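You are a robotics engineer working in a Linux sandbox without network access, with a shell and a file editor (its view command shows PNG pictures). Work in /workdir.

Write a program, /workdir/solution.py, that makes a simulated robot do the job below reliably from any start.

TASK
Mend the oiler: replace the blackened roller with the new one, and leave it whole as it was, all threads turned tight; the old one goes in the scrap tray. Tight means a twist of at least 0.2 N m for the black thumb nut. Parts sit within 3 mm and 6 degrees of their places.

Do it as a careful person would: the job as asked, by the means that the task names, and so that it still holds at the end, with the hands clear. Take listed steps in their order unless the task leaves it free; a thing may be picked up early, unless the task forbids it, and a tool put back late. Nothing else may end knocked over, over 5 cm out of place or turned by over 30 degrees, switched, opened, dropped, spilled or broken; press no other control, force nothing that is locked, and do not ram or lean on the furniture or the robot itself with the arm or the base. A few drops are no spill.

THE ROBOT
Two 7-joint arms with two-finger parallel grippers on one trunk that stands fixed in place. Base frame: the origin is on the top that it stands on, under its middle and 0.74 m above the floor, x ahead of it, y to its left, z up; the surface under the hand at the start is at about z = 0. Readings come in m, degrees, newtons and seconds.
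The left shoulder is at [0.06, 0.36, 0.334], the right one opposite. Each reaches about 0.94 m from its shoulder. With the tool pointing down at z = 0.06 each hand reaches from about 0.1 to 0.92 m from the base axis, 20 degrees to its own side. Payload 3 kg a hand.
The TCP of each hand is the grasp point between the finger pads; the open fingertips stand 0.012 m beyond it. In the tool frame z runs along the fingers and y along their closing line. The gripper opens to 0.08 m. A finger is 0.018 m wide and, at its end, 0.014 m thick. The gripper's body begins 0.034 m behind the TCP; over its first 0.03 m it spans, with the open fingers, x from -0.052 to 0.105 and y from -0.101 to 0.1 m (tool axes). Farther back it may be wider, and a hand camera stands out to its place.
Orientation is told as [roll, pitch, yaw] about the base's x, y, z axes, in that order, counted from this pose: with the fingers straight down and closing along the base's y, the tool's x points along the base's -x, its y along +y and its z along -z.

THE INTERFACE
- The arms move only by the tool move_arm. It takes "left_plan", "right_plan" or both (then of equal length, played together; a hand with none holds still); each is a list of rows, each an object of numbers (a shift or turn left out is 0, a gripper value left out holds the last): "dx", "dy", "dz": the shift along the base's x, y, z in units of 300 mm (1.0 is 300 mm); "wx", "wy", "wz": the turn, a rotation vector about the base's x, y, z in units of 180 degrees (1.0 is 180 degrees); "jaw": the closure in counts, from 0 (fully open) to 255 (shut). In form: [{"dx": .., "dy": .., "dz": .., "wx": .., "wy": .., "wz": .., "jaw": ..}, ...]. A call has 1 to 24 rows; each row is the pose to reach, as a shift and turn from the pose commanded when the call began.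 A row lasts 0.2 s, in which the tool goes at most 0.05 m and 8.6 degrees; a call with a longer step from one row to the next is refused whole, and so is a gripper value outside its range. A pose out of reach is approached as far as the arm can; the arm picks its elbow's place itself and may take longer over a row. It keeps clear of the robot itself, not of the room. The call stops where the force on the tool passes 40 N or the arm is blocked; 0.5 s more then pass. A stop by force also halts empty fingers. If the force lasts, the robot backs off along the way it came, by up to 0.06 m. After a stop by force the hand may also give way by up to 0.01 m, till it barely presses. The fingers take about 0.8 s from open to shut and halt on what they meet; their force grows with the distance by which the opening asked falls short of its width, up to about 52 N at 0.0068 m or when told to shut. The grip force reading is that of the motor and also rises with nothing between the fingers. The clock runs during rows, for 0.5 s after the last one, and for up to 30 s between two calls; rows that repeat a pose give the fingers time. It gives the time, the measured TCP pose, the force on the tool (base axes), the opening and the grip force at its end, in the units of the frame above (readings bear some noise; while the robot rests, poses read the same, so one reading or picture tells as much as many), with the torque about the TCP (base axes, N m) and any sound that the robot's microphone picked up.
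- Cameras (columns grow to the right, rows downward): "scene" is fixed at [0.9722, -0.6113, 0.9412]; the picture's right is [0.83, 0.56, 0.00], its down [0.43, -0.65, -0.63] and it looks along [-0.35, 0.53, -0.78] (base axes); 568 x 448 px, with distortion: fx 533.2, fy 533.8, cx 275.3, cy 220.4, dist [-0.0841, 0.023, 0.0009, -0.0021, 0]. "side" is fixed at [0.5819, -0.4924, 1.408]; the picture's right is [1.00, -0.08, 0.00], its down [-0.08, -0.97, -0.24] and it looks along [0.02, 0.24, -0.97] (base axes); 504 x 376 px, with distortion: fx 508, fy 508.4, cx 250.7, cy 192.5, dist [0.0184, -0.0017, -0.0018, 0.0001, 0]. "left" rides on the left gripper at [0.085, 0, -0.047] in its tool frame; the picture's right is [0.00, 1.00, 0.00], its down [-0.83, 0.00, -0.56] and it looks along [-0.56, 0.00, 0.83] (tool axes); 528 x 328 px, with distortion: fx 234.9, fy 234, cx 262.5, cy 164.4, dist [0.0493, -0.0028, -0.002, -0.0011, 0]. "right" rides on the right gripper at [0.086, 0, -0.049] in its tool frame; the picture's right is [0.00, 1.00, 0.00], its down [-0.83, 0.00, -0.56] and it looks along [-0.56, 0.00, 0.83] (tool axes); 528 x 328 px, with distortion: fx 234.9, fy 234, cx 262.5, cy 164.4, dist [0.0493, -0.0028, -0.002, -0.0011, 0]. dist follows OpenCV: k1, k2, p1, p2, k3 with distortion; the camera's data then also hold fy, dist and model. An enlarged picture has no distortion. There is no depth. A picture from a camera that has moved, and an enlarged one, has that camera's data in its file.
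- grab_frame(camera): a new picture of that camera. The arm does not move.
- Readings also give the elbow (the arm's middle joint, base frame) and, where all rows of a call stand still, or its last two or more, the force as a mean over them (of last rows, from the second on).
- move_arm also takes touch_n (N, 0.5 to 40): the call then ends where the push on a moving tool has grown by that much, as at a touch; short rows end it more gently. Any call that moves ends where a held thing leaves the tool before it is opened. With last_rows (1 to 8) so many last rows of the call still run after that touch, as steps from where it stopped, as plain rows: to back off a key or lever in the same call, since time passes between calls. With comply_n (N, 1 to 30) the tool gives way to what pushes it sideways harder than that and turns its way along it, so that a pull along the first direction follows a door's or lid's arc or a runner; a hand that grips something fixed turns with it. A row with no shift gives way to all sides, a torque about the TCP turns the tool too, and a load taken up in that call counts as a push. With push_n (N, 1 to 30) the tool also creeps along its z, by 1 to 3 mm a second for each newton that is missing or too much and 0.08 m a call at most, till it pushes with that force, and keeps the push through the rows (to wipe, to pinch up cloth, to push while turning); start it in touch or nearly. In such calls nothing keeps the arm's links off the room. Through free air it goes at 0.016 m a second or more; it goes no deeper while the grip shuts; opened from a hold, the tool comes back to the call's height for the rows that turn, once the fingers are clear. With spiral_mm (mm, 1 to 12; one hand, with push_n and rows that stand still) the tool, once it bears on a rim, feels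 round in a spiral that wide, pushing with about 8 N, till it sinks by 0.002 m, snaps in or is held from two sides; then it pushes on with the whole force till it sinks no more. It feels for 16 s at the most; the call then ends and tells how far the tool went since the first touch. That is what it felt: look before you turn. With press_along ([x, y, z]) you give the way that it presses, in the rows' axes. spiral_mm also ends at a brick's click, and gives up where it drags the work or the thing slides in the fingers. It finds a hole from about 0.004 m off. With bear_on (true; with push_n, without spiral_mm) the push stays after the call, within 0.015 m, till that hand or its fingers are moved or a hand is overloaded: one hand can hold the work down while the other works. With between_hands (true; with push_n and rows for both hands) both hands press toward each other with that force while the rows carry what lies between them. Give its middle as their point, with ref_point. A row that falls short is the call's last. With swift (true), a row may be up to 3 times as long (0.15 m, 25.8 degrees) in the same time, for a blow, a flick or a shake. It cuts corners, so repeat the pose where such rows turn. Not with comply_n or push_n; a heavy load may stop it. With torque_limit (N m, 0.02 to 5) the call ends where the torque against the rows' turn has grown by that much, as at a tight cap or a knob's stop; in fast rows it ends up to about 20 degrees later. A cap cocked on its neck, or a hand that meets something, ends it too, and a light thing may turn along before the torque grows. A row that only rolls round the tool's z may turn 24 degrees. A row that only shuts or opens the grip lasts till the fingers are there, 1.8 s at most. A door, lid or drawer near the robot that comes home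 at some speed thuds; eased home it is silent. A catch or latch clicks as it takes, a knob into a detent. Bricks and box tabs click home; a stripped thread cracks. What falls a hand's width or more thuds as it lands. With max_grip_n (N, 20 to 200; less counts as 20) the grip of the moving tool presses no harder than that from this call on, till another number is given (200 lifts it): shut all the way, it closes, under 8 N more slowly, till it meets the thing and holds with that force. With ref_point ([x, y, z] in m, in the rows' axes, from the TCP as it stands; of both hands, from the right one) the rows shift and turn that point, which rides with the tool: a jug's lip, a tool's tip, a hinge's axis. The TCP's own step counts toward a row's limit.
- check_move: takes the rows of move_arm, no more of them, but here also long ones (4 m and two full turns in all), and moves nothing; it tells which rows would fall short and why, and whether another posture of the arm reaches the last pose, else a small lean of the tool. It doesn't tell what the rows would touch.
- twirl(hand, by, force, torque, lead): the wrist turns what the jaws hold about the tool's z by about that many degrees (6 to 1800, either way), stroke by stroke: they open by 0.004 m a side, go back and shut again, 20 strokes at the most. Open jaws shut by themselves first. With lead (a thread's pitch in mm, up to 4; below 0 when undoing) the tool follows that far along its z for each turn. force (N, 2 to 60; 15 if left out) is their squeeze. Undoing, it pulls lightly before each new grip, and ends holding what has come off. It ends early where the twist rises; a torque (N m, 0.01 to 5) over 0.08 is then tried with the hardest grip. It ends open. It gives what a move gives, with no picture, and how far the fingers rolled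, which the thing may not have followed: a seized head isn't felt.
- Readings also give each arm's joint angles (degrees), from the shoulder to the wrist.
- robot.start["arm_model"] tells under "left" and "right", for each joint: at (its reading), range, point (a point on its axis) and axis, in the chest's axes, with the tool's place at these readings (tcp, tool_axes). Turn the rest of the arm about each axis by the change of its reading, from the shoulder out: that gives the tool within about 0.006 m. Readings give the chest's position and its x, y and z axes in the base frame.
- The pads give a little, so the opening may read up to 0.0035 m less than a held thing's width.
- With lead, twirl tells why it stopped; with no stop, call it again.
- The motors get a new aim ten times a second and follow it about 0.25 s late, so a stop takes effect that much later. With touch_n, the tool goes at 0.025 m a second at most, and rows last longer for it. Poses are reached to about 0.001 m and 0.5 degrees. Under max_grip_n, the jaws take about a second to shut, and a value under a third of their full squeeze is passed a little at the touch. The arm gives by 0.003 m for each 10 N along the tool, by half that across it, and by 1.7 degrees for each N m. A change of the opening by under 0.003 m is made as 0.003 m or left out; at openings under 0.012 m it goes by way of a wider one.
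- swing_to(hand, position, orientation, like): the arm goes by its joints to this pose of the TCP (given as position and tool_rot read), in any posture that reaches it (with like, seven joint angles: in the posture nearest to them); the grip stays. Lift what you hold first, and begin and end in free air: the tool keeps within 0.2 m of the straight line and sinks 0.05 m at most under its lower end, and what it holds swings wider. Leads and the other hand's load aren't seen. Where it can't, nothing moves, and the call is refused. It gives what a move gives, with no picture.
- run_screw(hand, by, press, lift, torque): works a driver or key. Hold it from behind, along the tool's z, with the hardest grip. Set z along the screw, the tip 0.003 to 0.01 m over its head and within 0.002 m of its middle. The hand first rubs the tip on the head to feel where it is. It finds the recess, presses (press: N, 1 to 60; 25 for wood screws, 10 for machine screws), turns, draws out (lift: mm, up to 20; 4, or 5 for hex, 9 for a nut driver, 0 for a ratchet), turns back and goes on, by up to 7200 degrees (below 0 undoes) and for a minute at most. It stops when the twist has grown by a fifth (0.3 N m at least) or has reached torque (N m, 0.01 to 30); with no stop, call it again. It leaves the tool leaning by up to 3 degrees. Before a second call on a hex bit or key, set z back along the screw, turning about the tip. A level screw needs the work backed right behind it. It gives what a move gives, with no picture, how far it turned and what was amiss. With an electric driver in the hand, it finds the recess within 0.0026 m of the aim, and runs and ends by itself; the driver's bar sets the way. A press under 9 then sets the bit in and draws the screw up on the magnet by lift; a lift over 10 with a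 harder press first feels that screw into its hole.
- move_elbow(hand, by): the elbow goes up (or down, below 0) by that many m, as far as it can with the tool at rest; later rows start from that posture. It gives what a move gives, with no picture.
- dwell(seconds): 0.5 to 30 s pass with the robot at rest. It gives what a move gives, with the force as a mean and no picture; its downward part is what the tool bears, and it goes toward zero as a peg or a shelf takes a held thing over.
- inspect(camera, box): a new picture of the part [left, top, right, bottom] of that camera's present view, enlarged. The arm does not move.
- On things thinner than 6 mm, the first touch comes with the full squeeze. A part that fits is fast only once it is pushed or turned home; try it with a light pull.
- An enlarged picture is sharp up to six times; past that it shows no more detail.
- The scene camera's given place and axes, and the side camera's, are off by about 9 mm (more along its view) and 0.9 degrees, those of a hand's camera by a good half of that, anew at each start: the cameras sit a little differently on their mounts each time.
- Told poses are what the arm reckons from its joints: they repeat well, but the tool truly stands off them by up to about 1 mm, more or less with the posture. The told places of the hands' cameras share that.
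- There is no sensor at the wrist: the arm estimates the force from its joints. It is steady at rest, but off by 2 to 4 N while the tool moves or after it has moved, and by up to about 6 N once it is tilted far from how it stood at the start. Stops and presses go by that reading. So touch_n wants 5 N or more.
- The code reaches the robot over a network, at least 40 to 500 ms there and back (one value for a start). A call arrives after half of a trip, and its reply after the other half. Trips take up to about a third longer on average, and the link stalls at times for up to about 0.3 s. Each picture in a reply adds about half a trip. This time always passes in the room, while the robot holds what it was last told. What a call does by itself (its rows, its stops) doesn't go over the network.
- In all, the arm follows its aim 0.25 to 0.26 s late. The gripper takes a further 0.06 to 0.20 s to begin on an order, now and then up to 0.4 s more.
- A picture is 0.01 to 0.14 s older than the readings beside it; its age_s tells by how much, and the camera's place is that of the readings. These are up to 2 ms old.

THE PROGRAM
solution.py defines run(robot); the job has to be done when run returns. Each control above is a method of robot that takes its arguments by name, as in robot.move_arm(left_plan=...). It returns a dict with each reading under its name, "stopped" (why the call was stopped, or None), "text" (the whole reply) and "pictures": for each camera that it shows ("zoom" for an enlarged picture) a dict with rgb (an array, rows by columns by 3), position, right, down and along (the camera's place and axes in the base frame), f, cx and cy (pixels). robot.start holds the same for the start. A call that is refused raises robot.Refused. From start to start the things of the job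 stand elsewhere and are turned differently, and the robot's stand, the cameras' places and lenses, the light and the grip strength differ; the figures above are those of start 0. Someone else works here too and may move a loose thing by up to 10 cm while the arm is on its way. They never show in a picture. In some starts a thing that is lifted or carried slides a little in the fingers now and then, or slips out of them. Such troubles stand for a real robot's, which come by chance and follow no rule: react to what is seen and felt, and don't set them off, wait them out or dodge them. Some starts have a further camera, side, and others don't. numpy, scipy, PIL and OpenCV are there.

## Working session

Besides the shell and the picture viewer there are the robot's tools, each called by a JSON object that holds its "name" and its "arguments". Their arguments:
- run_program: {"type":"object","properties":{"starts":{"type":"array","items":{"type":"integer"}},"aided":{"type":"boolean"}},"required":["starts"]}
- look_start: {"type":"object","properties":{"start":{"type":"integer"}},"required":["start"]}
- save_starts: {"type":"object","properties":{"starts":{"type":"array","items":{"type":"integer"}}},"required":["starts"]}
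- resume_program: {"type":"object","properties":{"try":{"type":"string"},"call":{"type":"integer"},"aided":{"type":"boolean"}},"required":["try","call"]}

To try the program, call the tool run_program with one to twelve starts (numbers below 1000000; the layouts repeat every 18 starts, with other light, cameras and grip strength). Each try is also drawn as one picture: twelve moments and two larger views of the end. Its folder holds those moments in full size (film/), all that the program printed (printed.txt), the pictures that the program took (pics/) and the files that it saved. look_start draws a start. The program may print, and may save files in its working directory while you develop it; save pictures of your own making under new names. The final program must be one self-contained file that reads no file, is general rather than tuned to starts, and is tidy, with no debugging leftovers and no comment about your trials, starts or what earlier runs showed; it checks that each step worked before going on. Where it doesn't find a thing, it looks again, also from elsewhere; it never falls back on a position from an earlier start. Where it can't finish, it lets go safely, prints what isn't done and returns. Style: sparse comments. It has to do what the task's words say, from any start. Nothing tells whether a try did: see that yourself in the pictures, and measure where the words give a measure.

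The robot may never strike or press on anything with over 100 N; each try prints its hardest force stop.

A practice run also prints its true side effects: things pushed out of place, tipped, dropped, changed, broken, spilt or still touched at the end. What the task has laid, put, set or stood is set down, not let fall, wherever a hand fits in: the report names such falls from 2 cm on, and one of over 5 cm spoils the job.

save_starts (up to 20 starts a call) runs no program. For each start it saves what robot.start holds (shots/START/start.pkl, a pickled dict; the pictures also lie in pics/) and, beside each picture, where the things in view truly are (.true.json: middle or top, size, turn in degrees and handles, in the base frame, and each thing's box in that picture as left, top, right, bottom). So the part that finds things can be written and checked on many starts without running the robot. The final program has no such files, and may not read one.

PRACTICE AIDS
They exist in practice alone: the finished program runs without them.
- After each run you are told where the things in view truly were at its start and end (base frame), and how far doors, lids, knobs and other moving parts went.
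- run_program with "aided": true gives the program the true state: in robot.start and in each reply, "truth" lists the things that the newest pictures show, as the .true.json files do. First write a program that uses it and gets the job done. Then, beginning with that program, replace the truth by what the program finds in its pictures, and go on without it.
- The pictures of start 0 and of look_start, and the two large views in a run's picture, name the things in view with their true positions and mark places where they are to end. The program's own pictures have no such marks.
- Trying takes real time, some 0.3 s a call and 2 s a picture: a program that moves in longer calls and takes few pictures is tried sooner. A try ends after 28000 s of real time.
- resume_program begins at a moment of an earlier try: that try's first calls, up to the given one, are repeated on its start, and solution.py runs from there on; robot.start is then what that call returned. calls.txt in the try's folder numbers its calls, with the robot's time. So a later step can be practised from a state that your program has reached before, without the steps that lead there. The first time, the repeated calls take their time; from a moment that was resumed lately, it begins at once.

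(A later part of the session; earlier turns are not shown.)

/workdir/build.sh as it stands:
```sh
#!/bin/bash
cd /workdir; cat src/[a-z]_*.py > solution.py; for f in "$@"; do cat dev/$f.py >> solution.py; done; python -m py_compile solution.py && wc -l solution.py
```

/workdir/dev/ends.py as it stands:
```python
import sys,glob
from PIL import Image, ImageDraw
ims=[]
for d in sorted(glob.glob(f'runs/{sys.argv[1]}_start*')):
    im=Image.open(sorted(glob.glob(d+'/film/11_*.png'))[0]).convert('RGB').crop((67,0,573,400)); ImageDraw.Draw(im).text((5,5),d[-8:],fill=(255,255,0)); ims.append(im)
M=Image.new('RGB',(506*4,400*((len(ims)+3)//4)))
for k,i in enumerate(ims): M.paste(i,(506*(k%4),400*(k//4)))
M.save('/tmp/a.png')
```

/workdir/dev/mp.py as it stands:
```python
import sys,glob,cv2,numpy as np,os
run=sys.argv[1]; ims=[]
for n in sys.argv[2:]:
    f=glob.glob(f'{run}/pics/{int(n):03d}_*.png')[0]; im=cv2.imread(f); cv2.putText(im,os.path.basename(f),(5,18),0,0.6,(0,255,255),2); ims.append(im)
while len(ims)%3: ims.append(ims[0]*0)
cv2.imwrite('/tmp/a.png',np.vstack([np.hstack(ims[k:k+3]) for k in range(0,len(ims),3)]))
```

View /tmp/a.png

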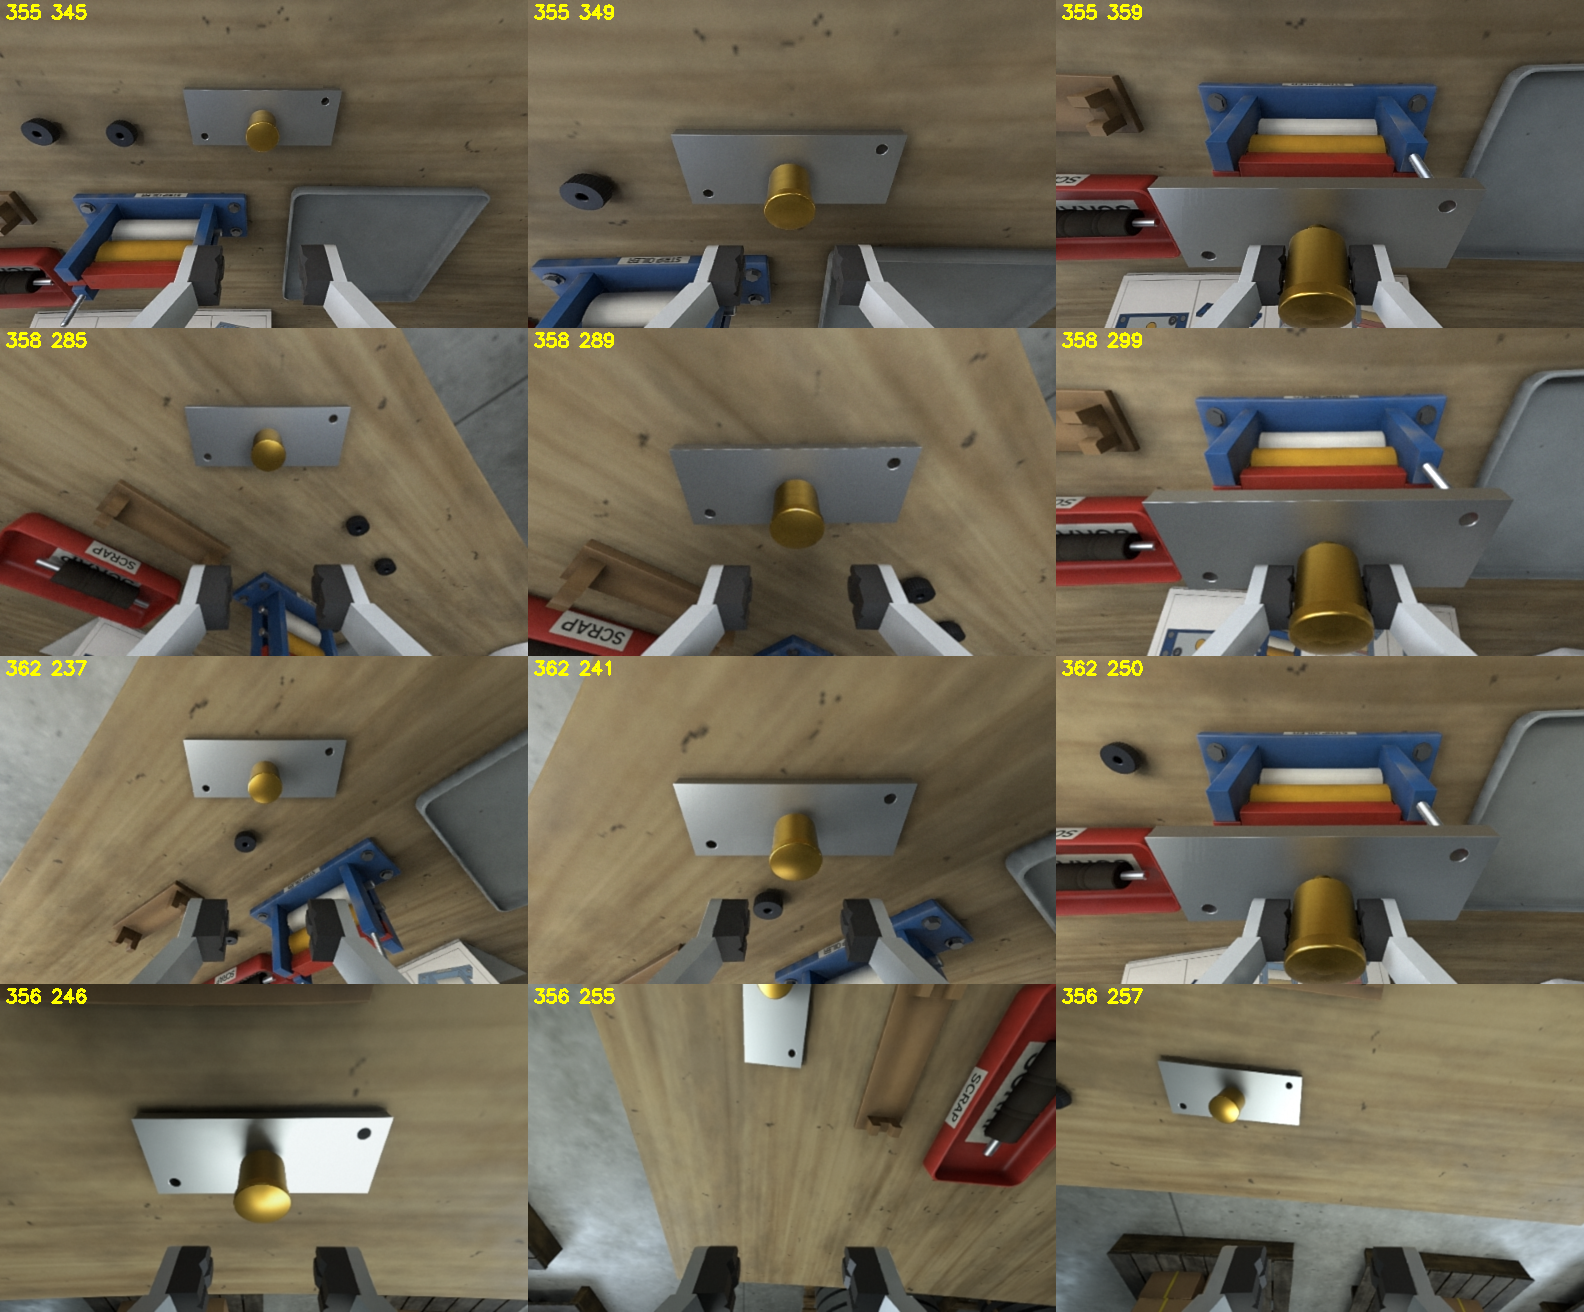

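{"name": "run_program", "arguments": {"starts": [363,364,365,366,367,368,369,370,371,372,373,374]}}

```text
start 363: the program ran to its end; ended at 861 s after 372 calls; force stops 0; side effects: none; picture: runs/054_start363/film.png
truly, at the start (base frame, m): new roller middle [0.351, 0.293, 0.015], turned 75.0 degrees; yellow upper roller middle [0.6, 0.145, 0.06], turned -180.0 degrees; oiler bridge middle [0.6, 0.145, 0.115], turned 180.0 degrees; black thumb nut middle [0.657, 0.163, 0.107], turned -180.0 degrees; black thumb nut middle [0.543, 0.127, 0.107], turned -180.0 degrees; blackened roller middle [0.6, 0.145, 0.03], turned -180.0 degrees; scrap tray top [0.419, 0.05, 0.004], turned -178.0 degrees; oiler leaflet middle [0.608, -0.196, 0.133], turned 170.0 degrees; scrap tray middle [0.419, 0.05, 0.015], turned -178.0 degrees; wooden roller rest middle [0.447, 0.318, 0.016], turned -150.0 degrees
truly, at the end (base frame, m): new roller middle [0.6, 0.145, 0.03], turned 0.0 degrees; yellow upper roller middle [0.6, 0.145, 0.06], turned 180.0 degrees; oiler bridge middle [0.601, 0.145, 0.115], turned 180.0 degrees; black thumb nut middle [0.657, 0.163, 0.107], turned 160.0 degrees; black thumb nut middle [0.543, 0.127, 0.107], turned 86.0 degrees; blackened roller middle [0.409, 0.047, 0.019], turned -178.0 degrees; scrap tray top [0.419, 0.05, 0.004], turned -178.0 degrees; scrap tray middle [0.419, 0.05, 0.015], turned -178.0 degrees; wooden roller rest middle [0.447, 0.318, 0.016], turned -150.0 degrees; oiler leaflet middle [0.608, -0.196, 0.133], turned 170.0 degrees; grey parts tray middle [0.865, 0.075, 0.008], turned -180.0 degrees

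start 364: the program ran to its end; ended at 1027 s after 444 calls; force stops 0; side effects: none; picture: runs/054_start364/film.png
truly, at the start (base frame, m): new roller middle [0.56, -0.07, 0.015], turned -165.0 degrees; yellow upper roller middle [0.6, -0.145, 0.06], turned 0.0 degrees; oiler bridge middle [0.6, -0.145, 0.115], turned 0.0 degrees; black thumb nut middle [0.543, -0.163, 0.107], turned 0.0 degrees; black thumb nut middle [0.657, -0.127, 0.107], turned 0.0 degrees; blackened roller middle [0.6, -0.145, 0.03], turned 0.0 degrees; scrap tray top [0.865, -0.03, 0.004], turned 0.0 degrees; oiler leaflet middle [0.475, 0.226, 0.133], turned -10.0 degrees; wooden roller rest middle [0.84, -0.16, 0.016], turned 0.0 degrees
truly, at the end (base frame, m): new roller middle [0.6, -0.145, 0.03], turned 180.0 degrees; yellow upper roller middle [0.6, -0.145, 0.06], turned 0.0 degrees; oiler bridge middle [0.6, -0.145, 0.115], turned 1.0 degrees; black thumb nut middle [0.543, -0.163, 0.107], turned 10.0 degrees; black thumb nut middle [0.657, -0.127, 0.107], turned -69.0 degrees; blackened roller middle [0.855, -0.029, 0.019], turned 0.0 degrees; scrap tray top [0.865, -0.03, 0.004], turned 0.0 degrees; grey parts tray middle [0.335, -0.075, 0.008], turned 0.0 degrees; wooden roller rest middle [0.851, -0.157, 0.016], turned 0.0 degrees; oiler leaflet middle [0.475, 0.226, 0.133], turned -10.0 degrees
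Trying again: the part slipped out of the fingers
Trying again: the second thumb nut first had to be pushed into the open

start 365: the program ran to its end; ended at 673 s after 364 calls; force stops 0; side effects: none; picture: runs/054_start365/film.png
truly, at the start (base frame, m): new roller middle [0.641, -0.248, 0.015], turned 148.0 degrees; yellow upper roller middle [0.5, -0.145, 0.06], turned 0.0 degrees; red wick bar middle [0.5, -0.145, 0.082], turned 0.0 degrees; oiler bridge middle [0.5, -0.145, 0.115], turned 0.0 degrees; black thumb nut middle [0.443, -0.163, 0.107], turned 0.0 degrees; black thumb nut middle [0.557, -0.127, 0.107], turned 0.0 degrees; blackened roller middle [0.5, -0.145, 0.03], turned 0.0 degrees; scrap tray top [0.765, -0.03, 0.004], turned 0.0 degrees; oiler leaflet middle [0.395, 0.24, 0.133], turned 9.0 degrees
truly, at the end (base frame, m): new roller middle [0.5, -0.145, 0.03], turned 0.0 degrees; yellow upper roller middle [0.5, -0.145, 0.06], turned 0.0 degrees; red wick bar middle [0.5, -0.145, 0.082], turned 0.0 degrees; oiler bridge middle [0.499, -0.145, 0.115], turned 0.0 degrees; black thumb nut middle [0.443, -0.163, 0.107], turned -49.0 degrees; black thumb nut middle [0.557, -0.127, 0.107], turned 83.0 degrees; blackened roller middle [0.765, -0.029, 0.019], turned 0.0 degrees; scrap tray top [0.765, -0.03, 0.004], turned 0.0 degrees; grey parts tray middle [0.235, -0.075, 0.008], turned 0.0 degrees; wooden roller rest middle [0.74, -0.16, 0.016], turned 0.0 degrees

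start 366: the program ran to its end; ended at 781 s after 397 calls; force stops 1, the hardest at 40 N; side effects: none; picture: runs/054_start366/film.png
truly, at the start (base frame, m): new roller middle [0.582, -0.203, 0.015], turned 5.0 degrees; yellow upper roller middle [0.5, -0.145, 0.06], turned 0.0 degrees; red wick bar middle [0.5, -0.145, 0.082], turned 0.0 degrees; oiler bridge middle [0.5, -0.145, 0.115], turned 0.0 degrees; black thumb nut middle [0.443, -0.163, 0.107], turned 0.0 degrees; black thumb nut middle [0.557, -0.127, 0.107], turned 0.0 degrees; blackened roller middle [0.5, -0.145, 0.03], turned 0.0 degrees; scrap tray top [0.765, -0.03, 0.004], turned 0.0 degrees; oiler leaflet middle [0.505, 0.209, 0.133], turned -4.0 degrees; scrap tray middle [0.765, -0.03, 0.015], turned 0.0 degrees; wooden roller rest middle [0.74, -0.16, 0.016], turned 0.0 degrees; grey parts tray middle [0.235, -0.075, 0.008], turned 0.0 degrees
truly, at the end (base frame, m): new roller middle [0.5, -0.145, 0.03], turned 0.0 degrees; yellow upper roller middle [0.5, -0.145, 0.06], turned 0.0 degrees; red wick bar middle [0.499, -0.145, 0.082], turned 0.0 degrees; oiler bridge middle [0.501, -0.144, 0.115], turned 0.0 degrees; black thumb nut middle [0.443, -0.163, 0.107], turned 103.0 degrees; black thumb nut middle [0.557, -0.127, 0.107], turned -8.0 degrees; blackened roller middle [0.765, -0.029, 0.019], turned 0.0 degrees; scrap tray top [0.765, -0.03, 0.004], turned 0.0 degrees; grey parts tray middle [0.235, -0.075, 0.008], turned 0.0 degrees; wooden roller rest middle [0.74, -0.16, 0.016], turned 0.0 degrees; oiler leaflet middle [0.505, 0.209, 0.133], turned -4.0 degrees
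Trying again: the part slipped out of the fingers

start 367: the program ran to its end; ended at 711 s after 242 calls; force stops 0; side effects: wj oiler nut0 on the floor; picture: runs/054_start367/film.png
truly, at the start (base frame, m): new roller middle [0.677, -0.231, 0.015], turned -145.0 degrees; yellow upper roller middle [0.6, -0.145, 0.06], turned 0.0 degrees; red wick bar middle [0.6, -0.145, 0.082], turned 0.0 degrees; oiler bridge middle [0.6, -0.145, 0.115], turned 0.0 degrees; black thumb nut middle [0.543, -0.163, 0.107], turned 0.0 degrees; black thumb nut middle [0.657, -0.127, 0.107], turned 0.0 degrees; blackened roller middle [0.6, -0.145, 0.03], turned 0.0 degrees; scrap tray top [0.865, -0.03, 0.004], turned 0.0 degrees; oiler leaflet middle [0.662, 0.199, 0.133], turned 10.0 degrees
truly, at the end (base frame, m): new roller middle [0.678, -0.232, 0.015], turned -144.0 degrees; yellow upper roller middle [0.6, -0.145, 0.06], turned 0.0 degrees; red wick bar middle [0.6, -0.145, 0.082], turned 0.0 degrees; oiler bridge middle [0.6, -0.145, 0.115], turned 0.0 degrees; black thumb nut middle [0.741, -1.625, -0.733], turned -106.0 degrees; black thumb nut middle [0.657, -0.127, 0.107], turned 0.0 degrees; blackened roller middle [0.6, -0.145, 0.03], turned 0.0 degrees; scrap tray top [0.865, -0.03, 0.004], turned 0.0 degrees; grey parts tray middle [0.335, -0.075, 0.008], turned 0.0 degrees
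Trying again: the part slipped out of the fingers
Stopped, as the first thumb nut was not found. Not done: take off the first thumb nut, take off the second thumb nut, take off the bridge, take off the wick bar, take off the yellow roller, scrap the blackened roller, put in the new roller, put in the yellow roller, put in the wick bar, put in the bridge, fasten the second thumb nut, fasten the first thumb nut

start 368: the program ran to its end; ended at 881 s after 444 calls; force stops 0; side effects: none; picture: runs/054_start368/film.png
truly, at the start (base frame, m): new roller middle [0.581, -0.211, 0.015], turned -11.0 degrees; yellow upper roller middle [0.55, -0.145, 0.06], turned 0.0 degrees; oiler bridge middle [0.55, -0.145, 0.115], turned 0.0 degrees; black thumb nut middle [0.493, -0.163, 0.107], turned 0.0 degrees; black thumb nut middle [0.607, -0.127, 0.107], turned 0.0 degrees; blackened roller middle [0.55, -0.145, 0.03], turned 0.0 degrees; scrap tray top [0.815, -0.03, 0.004], turned 0.0 degrees; oiler leaflet middle [0.465, 0.169, 0.133], turned 0.0 degrees; wooden roller rest middle [0.79, -0.16, 0.016], turned 0.0 degrees
truly, at the end (base frame, m): new roller middle [0.55, -0.145, 0.03], turned 180.0 degrees; yellow upper roller middle [0.55, -0.145, 0.06], turned 0.0 degrees; oiler bridge middle [0.551, -0.145, 0.115], turned 0.0 degrees; black thumb nut middle [0.493, -0.163, 0.107], turned 65.0 degrees; black thumb nut middle [0.607, -0.127, 0.107], turned -11.0 degrees; blackened roller middle [0.806, -0.027, 0.019], turned -180.0 degrees; scrap tray top [0.815, -0.03, 0.004], turned 0.0 degrees; grey parts tray middle [0.285, -0.075, 0.008], turned 0.0 degrees; oiler leaflet middle [0.465, 0.169, 0.133], turned 0.0 degrees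; wooden roller rest middle [0.79, -0.16, 0.016], turned 0.0 degrees
Trying again: the part slipped out of the fingers
Trying again: the part slipped out of the fingers

start 369: the program ran to its end; ended at 799 s after 393 calls; force stops 0; side effects: none; picture: runs/054_start369/film.png
truly, at the start (base frame, m): new roller middle [0.575, -0.063, 0.015], turned 143.0 degrees; yellow upper roller middle [0.5, -0.145, 0.06], turned 0.0 degrees; red wick bar middle [0.5, -0.145, 0.082], turned 0.0 degrees; oiler bridge middle [0.5, -0.145, 0.115], turned 0.0 degrees; black thumb nut middle [0.443, -0.163, 0.107], turned 0.0 degrees; black thumb nut middle [0.557, -0.127, 0.107], turned 0.0 degrees; blackened roller middle [0.5, -0.145, 0.03], turned 0.0 degrees; scrap tray top [0.765, -0.03, 0.004], turned 0.0 degrees; oiler leaflet middle [0.518, 0.227, 0.133], turned 11.0 degrees
truly, at the end (base frame, m): new roller middle [0.501, -0.145, 0.03], turned 0.0 degrees; yellow upper roller middle [0.499, -0.145, 0.06], turned 0.0 degrees; red wick bar middle [0.5, -0.145, 0.082], turned 0.0 degrees; oiler bridge middle [0.501, -0.145, 0.115], turned 0.0 degrees; black thumb nut middle [0.443, -0.163, 0.107], turned -54.0 degrees; black thumb nut middle [0.557, -0.127, 0.107], turned -74.0 degrees; blackened roller middle [0.753, -0.028, 0.019], turned -180.0 degrees; scrap tray top [0.765, -0.03, 0.004], turned 0.0 degrees; grey parts tray middle [0.235, -0.075, 0.008], turned 0.0 degrees; wooden roller rest middle [0.74, -0.16, 0.016], turned 0.0 degrees; oiler leaflet middle [0.518, 0.227, 0.133], turned 11.0 degrees
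Trying again: the new roller did not go in

start 370: the program ran to its end; ended at 731 s after 381 calls; force stops 0; side effects: none; picture: runs/054_start370/film.png
truly, at the start (base frame, m): new roller middle [0.608, -0.248, 0.015], turned -175.0 degrees; yellow upper roller middle [0.5, -0.145, 0.06], turned 0.0 degrees; oiler bridge middle [0.5, -0.145, 0.115], turned 0.0 degrees; black thumb nut middle [0.443, -0.163, 0.107], turned 0.0 degrees; black thumb nut middle [0.557, -0.127, 0.107], turned 0.0 degrees; blackened roller middle [0.5, -0.145, 0.03], turned 0.0 degrees; scrap tray top [0.765, -0.03, 0.004], turned 0.0 degrees; oiler leaflet middle [0.422, 0.22, 0.133], turned 14.0 degrees; scrap tray middle [0.765, -0.03, 0.015], turned 0.0 degrees; wooden roller rest middle [0.74, -0.16, 0.016], turned 0.0 degrees
truly, at the end (base frame, m): new roller middle [0.499, -0.145, 0.03], turned 0.0 degrees; yellow upper roller middle [0.501, -0.145, 0.06], turned 0.0 degrees; oiler bridge middle [0.499, -0.145, 0.115], turned 1.0 degrees; black thumb nut middle [0.443, -0.163, 0.107], turned -156.0 degrees; black thumb nut middle [0.557, -0.127, 0.107], turned 70.0 degrees; blackened roller middle [0.765, -0.028, 0.019], turned 0.0 degrees; scrap tray top [0.765, -0.03, 0.004], turned 0.0 degrees; wooden roller rest middle [0.74, -0.16, 0.016], turned 0.0 degrees; scrap tray middle [0.765, -0.03, 0.015], turned 0.0 degrees; oiler leaflet middle [0.422, 0.22, 0.133], turned 14.0 degrees; grey parts tray middle [0.235, -0.075, 0.008], turned 0.0 degrees
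Trying again: the part slipped out of the fingers

start 371: the program ran to its end; ended at 889 s after 438 calls; force stops 0; side effects: none; picture: runs/054_start371/film.png
truly, at the start (base frame, m): new roller middle [0.727, -0.219, 0.015], turned 24.0 degrees; yellow upper roller middle [0.45, -0.145, 0.06], turned 0.0 degrees; oiler bridge middle [0.45, -0.145, 0.115], turned 0.0 degrees; black thumb nut middle [0.393, -0.163, 0.107], turned 0.0 degrees; black thumb nut middle [0.507, -0.127, 0.107], turned 0.0 degrees; blackened roller middle [0.45, -0.145, 0.03], turned 0.0 degrees; scrap tray top [0.715, -0.03, 0.004], turned 0.0 degrees; scrap tray middle [0.715, -0.03, 0.015], turned 0.0 degrees; oiler leaflet middle [0.333, 0.175, 0.133], turned 2.0 degrees; wooden roller rest middle [0.722, -0.153, 0.016], turned -3.0 degrees
truly, at the end (base frame, m): new roller middle [0.45, -0.144, 0.03], turned 0.0 degrees; yellow upper roller middle [0.449, -0.145, 0.06], turned 0.0 degrees; oiler bridge middle [0.449, -0.145, 0.115], turned 0.0 degrees; black thumb nut middle [0.393, -0.163, 0.107], turned -116.0 degrees; black thumb nut middle [0.507, -0.127, 0.107], turned -76.0 degrees; blackened roller middle [0.715, -0.031, 0.019], turned 0.0 degrees; scrap tray top [0.715, -0.03, 0.004], turned 0.0 degrees; grey parts tray middle [0.185, -0.075, 0.008], turned 0.0 degrees; oiler leaflet middle [0.333, 0.175, 0.133], turned 2.0 degrees; wooden roller rest middle [0.722, -0.153, 0.016], turned -3.0 degrees
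Trying again: stopped in row 11 (right hand): the arm was blocked; the commanded pose is now the measured one
Trying again: stopped in row 3 (right hand): the held thing left the tool; the commanded pose is now the measured one
Trying again: the new roller did not go in
Trying again: the new roller did not go in
Trying again: nothing bears the new roller there

start 372: the program ran to its end; ended at 956 s after 467 calls; force stops 0; side effects: none; picture: runs/054_start372/film.png
truly, at the start (base frame, m): new roller middle [0.818, -0.334, 0.015], turned -119.0 degrees; yellow upper roller middle [0.6, -0.145, 0.06], turned 0.0 degrees; oiler bridge middle [0.6, -0.145, 0.115], turned 0.0 degrees; black thumb nut middle [0.543, -0.163, 0.107], turned 0.0 degrees; black thumb nut middle [0.657, -0.127, 0.107], turned 0.0 degrees; blackened roller middle [0.6, -0.145, 0.03], turned 0.0 degrees; scrap tray top [0.865, -0.03, 0.004], turned 0.0 degrees; oiler leaflet middle [0.672, 0.222, 0.133], turned -20.0 degrees; wooden roller rest middle [0.741, -0.294, 0.016], turned 14.0 degrees
truly, at the end (base frame, m): new roller middle [0.6, -0.145, 0.03], turned 180.0 degrees; yellow upper roller middle [0.6, -0.145, 0.06], turned 0.0 degrees; oiler bridge middle [0.599, -0.146, 0.115], turned 0.0 degrees; black thumb nut middle [0.543, -0.163, 0.107], turned 132.0 degrees; black thumb nut middle [0.657, -0.127, 0.107], turned 42.0 degrees; blackened roller middle [0.865, -0.03, 0.019], turned 0.0 degrees; scrap tray top [0.865, -0.03, 0.004], turned 0.0 degrees; grey parts tray middle [0.335, -0.075, 0.008], turned 0.0 degrees; wooden roller rest middle [0.741, -0.294, 0.016], turned 14.0 degrees
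Trying again: the part slipped out of the fingers
Trying again: the part slipped out of the fingers

start 373: the program ran to its end; ended at 818 s after 414 calls; force stops 0; side effects: none; picture: runs/054_start373/film.png
truly, at the start (base frame, m): new roller middle [0.632, -0.064, 0.015], turned 31.0 degrees; yellow upper roller middle [0.6, -0.145, 0.06], turned 0.0 degrees; red wick bar middle [0.6, -0.145, 0.082], turned 0.0 degrees; oiler bridge middle [0.6, -0.145, 0.115], turned 0.0 degrees; black thumb nut middle [0.543, -0.163, 0.107], turned 0.0 degrees; black thumb nut middle [0.657, -0.127, 0.107], turned 0.0 degrees; blackened roller middle [0.6, -0.145, 0.03], turned 0.0 degrees; scrap tray top [0.865, -0.03, 0.004], turned 0.0 degrees; oiler leaflet middle [0.674, 0.2, 0.133], turned -1.0 degrees; scrap tray middle [0.865, -0.03, 0.015], turned 0.0 degrees
truly, at the end (base frame, m): new roller middle [0.6, -0.145, 0.03], turned 0.0 degrees; yellow upper roller middle [0.599, -0.145, 0.06], turned 0.0 degrees; red wick bar middle [0.6, -0.145, 0.082], turned 0.0 degrees; oiler bridge middle [0.6, -0.145, 0.115], turned 0.0 degrees; black thumb nut middle [0.543, -0.163, 0.107], turned 12.0 degrees; black thumb nut middle [0.657, -0.127, 0.107], turned 81.0 degrees; blackened roller middle [0.853, -0.029, 0.019], turned 0.0 degrees; scrap tray top [0.865, -0.03, 0.004], turned 0.0 degrees; grey parts tray middle [0.335, -0.075, 0.008], turned 0.0 degrees; wooden roller rest middle [0.84, -0.16, 0.016], turned 0.0 degrees; oiler leaflet middle [0.674, 0.2, 0.133], turned -1.0 degrees

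start 374: the program ran to its end; ended at 839 s after 427 calls; force stops 0; side effects: none; picture: runs/054_start374/film.png
truly, at the start (base frame, m): new roller middle [0.578, 0.226, 0.015], turned -126.0 degrees; yellow upper roller middle [0.495, 0.15, 0.06], turned 90.0 degrees; red wick bar middle [0.495, 0.15, 0.082], turned 90.0 degrees; oiler bridge middle [0.495, 0.15, 0.115], turned 90.0 degrees; black thumb nut middle [0.513, 0.093, 0.107], turned 90.0 degrees; black thumb nut middle [0.477, 0.207, 0.107], turned 90.0 degrees; blackened roller middle [0.495, 0.15, 0.03], turned 90.0 degrees; scrap tray top [0.38, 0.415, 0.004], turned 90.0 degrees; grey parts tray middle [0.425, -0.115, 0.008], turned 90.0 degrees; scrap tray middle [0.38, 0.415, 0.015], turned 90.0 degrees; wooden roller rest middle [0.51, 0.39, 0.016], turned 90.0 degrees
truly, at the end (base frame, m): new roller middle [0.495, 0.15, 0.03], turned -90.0 degrees; yellow upper roller middle [0.495, 0.15, 0.06], turned 90.0 degrees; oiler bridge middle [0.495, 0.15, 0.115], turned 90.0 degrees; black thumb nut middle [0.513, 0.093, 0.107], turned 131.0 degrees; black thumb nut middle [0.477, 0.207, 0.107], turned -9.0 degrees; blackened roller middle [0.379, 0.405, 0.019], turned 90.0 degrees; scrap tray top [0.38, 0.415, 0.004], turned 90.0 degrees; grey parts tray middle [0.425, -0.115, 0.008], turned 90.0 degrees; oiler leaflet middle [0.166, 0.026, 0.133], turned 92.0 degrees; wooden roller rest middle [0.51, 0.39, 0.016], turned 90.0 degrees
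Trying again: the part slipped out of the fingers
```

```bash
cd /workdir && cmp solution.py final_v5.py && echo same; sed -n 55,75p runs/054_start367/calls.txt | tr '\n' ';'; echo; ls runs/054_start367/pics/*.png | sed 's/.*\///; s/_.*//' | tr '\n' ' '; echo; ls runs/054_start367/film; cat runs/054_start371/printed.txt; ls runs/054_start371/pics/*.png | sed 's/.*\///; s/_.*//' | tr '\n' ' '; ls runs/054_start371/film; python3 dev/ends.py 054
```

```text
same
55 154.9 s move_arm;56 156.2 s move_arm;57 156.5 s grab_frame;58 160.0 s move_arm;59 160.5 s grab_frame;60 163.9 s move_arm;61 164.3 s grab_frame;62 167.7 s move_arm;63 168.0 s grab_frame;64 171.9 s move_arm;65 172.3 s grab_frame;66 175.7 s move_arm;67 176.0 s grab_frame;68 179.4 s move_arm;69 179.7 s grab_frame;70 183.2 s move_arm;71 183.5 s grab_frame;72 198.5 s move_arm;73 198.8 s grab_frame;74 202.3 s move_arm;75 202.6 s grab_frame;
000 000 000 000 006 009 011 014 016 019 021 024 026 064 066 069 071 075 077 080 082 084 087 089 091 094 096 098 101 104 106 108 110 114 116 118 120 124 126 128 130 133 135 137 139 142 145 148 151 155 158 160 162 165 167 170 172 176 178 180 182 186 188 190 192 197 199 202 204 208 210 212 214 217 219 221 223 227 229 232 235 237 239 241 244 246 248 251 253 257 259 261 263 265 267 269 271 274 276 278 280 
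00_0s.png
01_31s.png
02_58s.png
03_90s.png
04_120s.png
05_164s.png
06_210s.png
07_279s.png
08_360s.png
09_468s.png
10_562s.png
11_711s.png
Trying again: stopped in row 11 (right hand): the arm was blocked; the commanded pose is now the measured one
Trying again: stopped in row 3 (right hand): the held thing left the tool; the commanded pose is now the measured one
Trying again: the new roller did not go in
Trying again: the new roller did not go in
Trying again: nothing bears the new roller there
000 000 000 000 007 010 012 015 017 020 022 025 027 066 108 122 136 154 171 174 179 182 188 198 204 215 222 227 236 243 245 247 250 254 258 268 273 277 281 290 296 298 303 312 318 320 324 331 337 339 343 352 361 363 414 416 421 428 435 437 486 00_0s.png
01_31s.png
02_76s.png
03_104s.png
04_151s.png
05_197s.png
06_275s.png
07_355s.png
08_495s.png
09_613s.png
10_806s.png
11_889s.png
```

View /tmp/a.png

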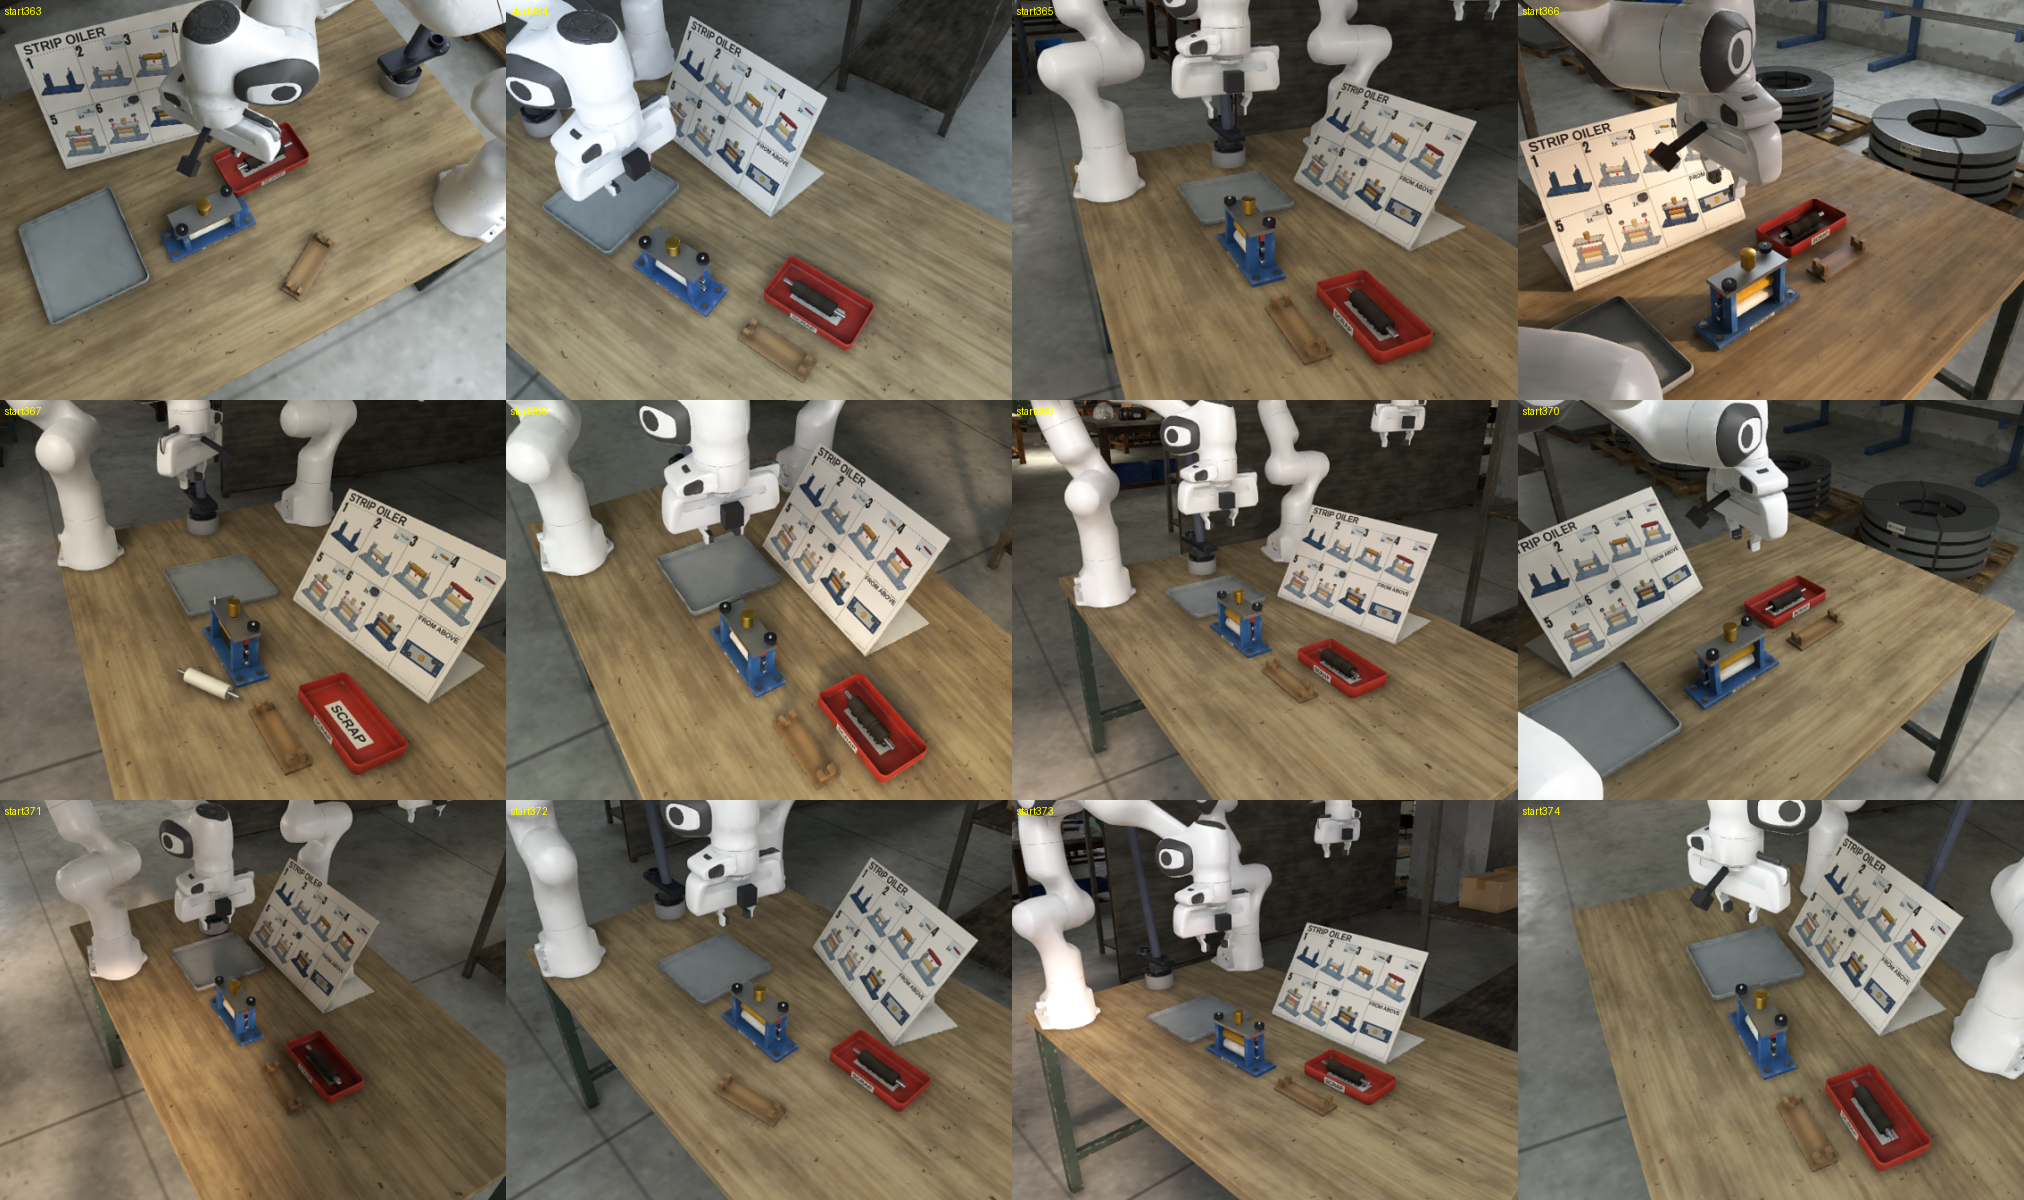

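```bash
cd /workdir && sed -n 46,57p runs/054_start367/calls.txt | tr '\n' ';'; ./build.sh hook
```

```text
46 126.6 s move_arm;47 128.2 s move_arm;48 128.5 s grab_frame;49 132.0 s move_arm;50 132.3 s grab_frame;51 135.7 s move_arm;52 136.1 s grab_frame;53 139.5 s move_arm;54 139.8 s grab_frame;55 154.9 s move_arm;56 156.2 s move_arm;57 156.5 s grab_frame;1638 solution.py
```

{"name": "run_program", "arguments": {"starts": [367,369,371], "aided": true}}

```text
start 367: the program ran to its end; ended at 917 s after 410 calls; force stops 0; side effects: none; picture: runs/055_start367/film.png
truly, at the start (base frame, m): new roller middle [0.677, -0.231, 0.015], turned -145.0 degrees; yellow upper roller middle [0.6, -0.145, 0.06], turned 0.0 degrees; red wick bar middle [0.6, -0.145, 0.082], turned 0.0 degrees; oiler bridge middle [0.6, -0.145, 0.115], turned 0.0 degrees; black thumb nut middle [0.543, -0.163, 0.107], turned 0.0 degrees; black thumb nut middle [0.657, -0.127, 0.107], turned 0.0 degrees; blackened roller middle [0.6, -0.145, 0.03], turned 0.0 degrees; scrap tray top [0.865, -0.03, 0.004], turned 0.0 degrees; oiler leaflet middle [0.662, 0.199, 0.133], turned 10.0 degrees
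truly, at the end (base frame, m): new roller middle [0.6, -0.145, 0.03], turned -180.0 degrees; yellow upper roller middle [0.6, -0.145, 0.06], turned 0.0 degrees; red wick bar middle [0.601, -0.145, 0.082], turned 0.0 degrees; oiler bridge middle [0.6, -0.145, 0.115], turned 0.0 degrees; black thumb nut middle [0.543, -0.163, 0.107], turned 162.0 degrees; black thumb nut middle [0.657, -0.127, 0.107], turned 81.0 degrees; blackened roller middle [0.854, -0.029, 0.019], turned 1.0 degrees; scrap tray top [0.865, -0.03, 0.004], turned 0.0 degrees; grey parts tray middle [0.335, -0.075, 0.008], turned 0.0 degrees; wooden roller rest middle [0.84, -0.16, 0.016], turned 0.0 degrees; oiler leaflet middle [0.662, 0.199, 0.133], turned 10.0 degrees
end 410 916.6

start 369: the program ran to its end; ended at 761 s after 381 calls; force stops 0; side effects: none; picture: runs/055_start369/film.png
truly, at the start (base frame, m): new roller middle [0.575, -0.063, 0.015], turned 143.0 degrees; yellow upper roller middle [0.5, -0.145, 0.06], turned 0.0 degrees; red wick bar middle [0.5, -0.145, 0.082], turned 0.0 degrees; oiler bridge middle [0.5, -0.145, 0.115], turned 0.0 degrees; black thumb nut middle [0.443, -0.163, 0.107], turned 0.0 degrees; black thumb nut middle [0.557, -0.127, 0.107], turned 0.0 degrees; blackened roller middle [0.5, -0.145, 0.03], turned 0.0 degrees; scrap tray top [0.765, -0.03, 0.004], turned 0.0 degrees; oiler leaflet middle [0.518, 0.227, 0.133], turned 11.0 degrees
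truly, at the end (base frame, m): new roller middle [0.501, -0.145, 0.03], turned 0.0 degrees; yellow upper roller middle [0.499, -0.145, 0.06], turned 0.0 degrees; red wick bar middle [0.5, -0.145, 0.082], turned 0.0 degrees; oiler bridge middle [0.5, -0.145, 0.115], turned 0.0 degrees; black thumb nut middle [0.443, -0.163, 0.107], turned -48.0 degrees; black thumb nut middle [0.557, -0.127, 0.107], turned 21.0 degrees; blackened roller middle [0.764, -0.029, 0.019], turned -180.0 degrees; scrap tray top [0.765, -0.03, 0.004], turned 0.0 degrees; grey parts tray middle [0.235, -0.075, 0.008], turned 0.0 degrees; wooden roller rest middle [0.74, -0.16, 0.016], turned 0.0 degrees; oiler leaflet middle [0.518, 0.227, 0.133], turned 11.0 degrees
end 381 760.4

start 371: the program ran to its end; ended at 769 s after 387 calls; force stops 0; side effects: none; picture: runs/055_start371/film.png
truly, at the start (base frame, m): new roller middle [0.727, -0.219, 0.015], turned 24.0 degrees; yellow upper roller middle [0.45, -0.145, 0.06], turned 0.0 degrees; oiler bridge middle [0.45, -0.145, 0.115], turned 0.0 degrees; black thumb nut middle [0.393, -0.163, 0.107], turned 0.0 degrees; black thumb nut middle [0.507, -0.127, 0.107], turned 0.0 degrees; blackened roller middle [0.45, -0.145, 0.03], turned 0.0 degrees; scrap tray top [0.715, -0.03, 0.004], turned 0.0 degrees; scrap tray middle [0.715, -0.03, 0.015], turned 0.0 degrees; oiler leaflet middle [0.333, 0.175, 0.133], turned 2.0 degrees; wooden roller rest middle [0.722, -0.153, 0.016], turned -3.0 degrees
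truly, at the end (base frame, m): new roller middle [0.45, -0.145, 0.03], turned 0.0 degrees; yellow upper roller middle [0.45, -0.145, 0.06], turned 0.0 degrees; oiler bridge middle [0.45, -0.144, 0.115], turned 0.0 degrees; black thumb nut middle [0.393, -0.163, 0.107], turned -116.0 degrees; black thumb nut middle [0.507, -0.127, 0.107], turned -76.0 degrees; blackened roller middle [0.715, -0.031, 0.019], turned 0.0 degrees; scrap tray top [0.715, -0.03, 0.004], turned 0.0 degrees; grey parts tray middle [0.185, -0.075, 0.008], turned 0.0 degrees; oiler leaflet middle [0.333, 0.175, 0.133], turned 2.0 degrees; wooden roller rest middle [0.722, -0.153, 0.016], turned -3.0 degrees
end 387 768.4
```

```bash
cd /workdir && python3 dev/mp.py runs/054_start371 154 171 174 179 182 188 198 204 215 222 227 236 && python3 -c "
import cv2; im=cv2.imread('/tmp/a.png'); cv2.imwrite('/tmp/a.png',im)"; grep -n "grab_frame\|move_elbow" runs/054_start371/calls.txt | sed -n 10,40p | cut -d: -f2 | tr '\n' ';'
```

```text
49 124.7 s grab_frame;83 219.0 s grab_frame;95 243.6 s grab_frame;107 266.5 s grab_frame;123 297.5 s grab_frame;139 328.5 s grab_frame;141 332.6 s grab_frame;146 341.6 s grab_frame;149 349.4 s grab_frame;154 359.9 s grab_frame;163 375.4 s grab_frame;169 386.3 s grab_frame;179 399.8 s grab_frame;186 409.6 s grab_frame;190 421.7 s grab_frame;197 442.5 s move_elbow;198 442.7 s grab_frame;205 458.6 s grab_frame;207 462.0 s grab_frame;209 465.4 s grab_frame;211 468.7 s grab_frame;214 484.3 s move_elbow;215 484.5 s grab_frame;219 489.6 s grab_frame;226 503.9 s move_elbow;228 505.3 s grab_frame;233 515.4 s grab_frame;236 522.4 s grab_frame;240 527.3 s grab_frame;247 544.3 s move_elbow;249 545.8 s grab_frame;
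```

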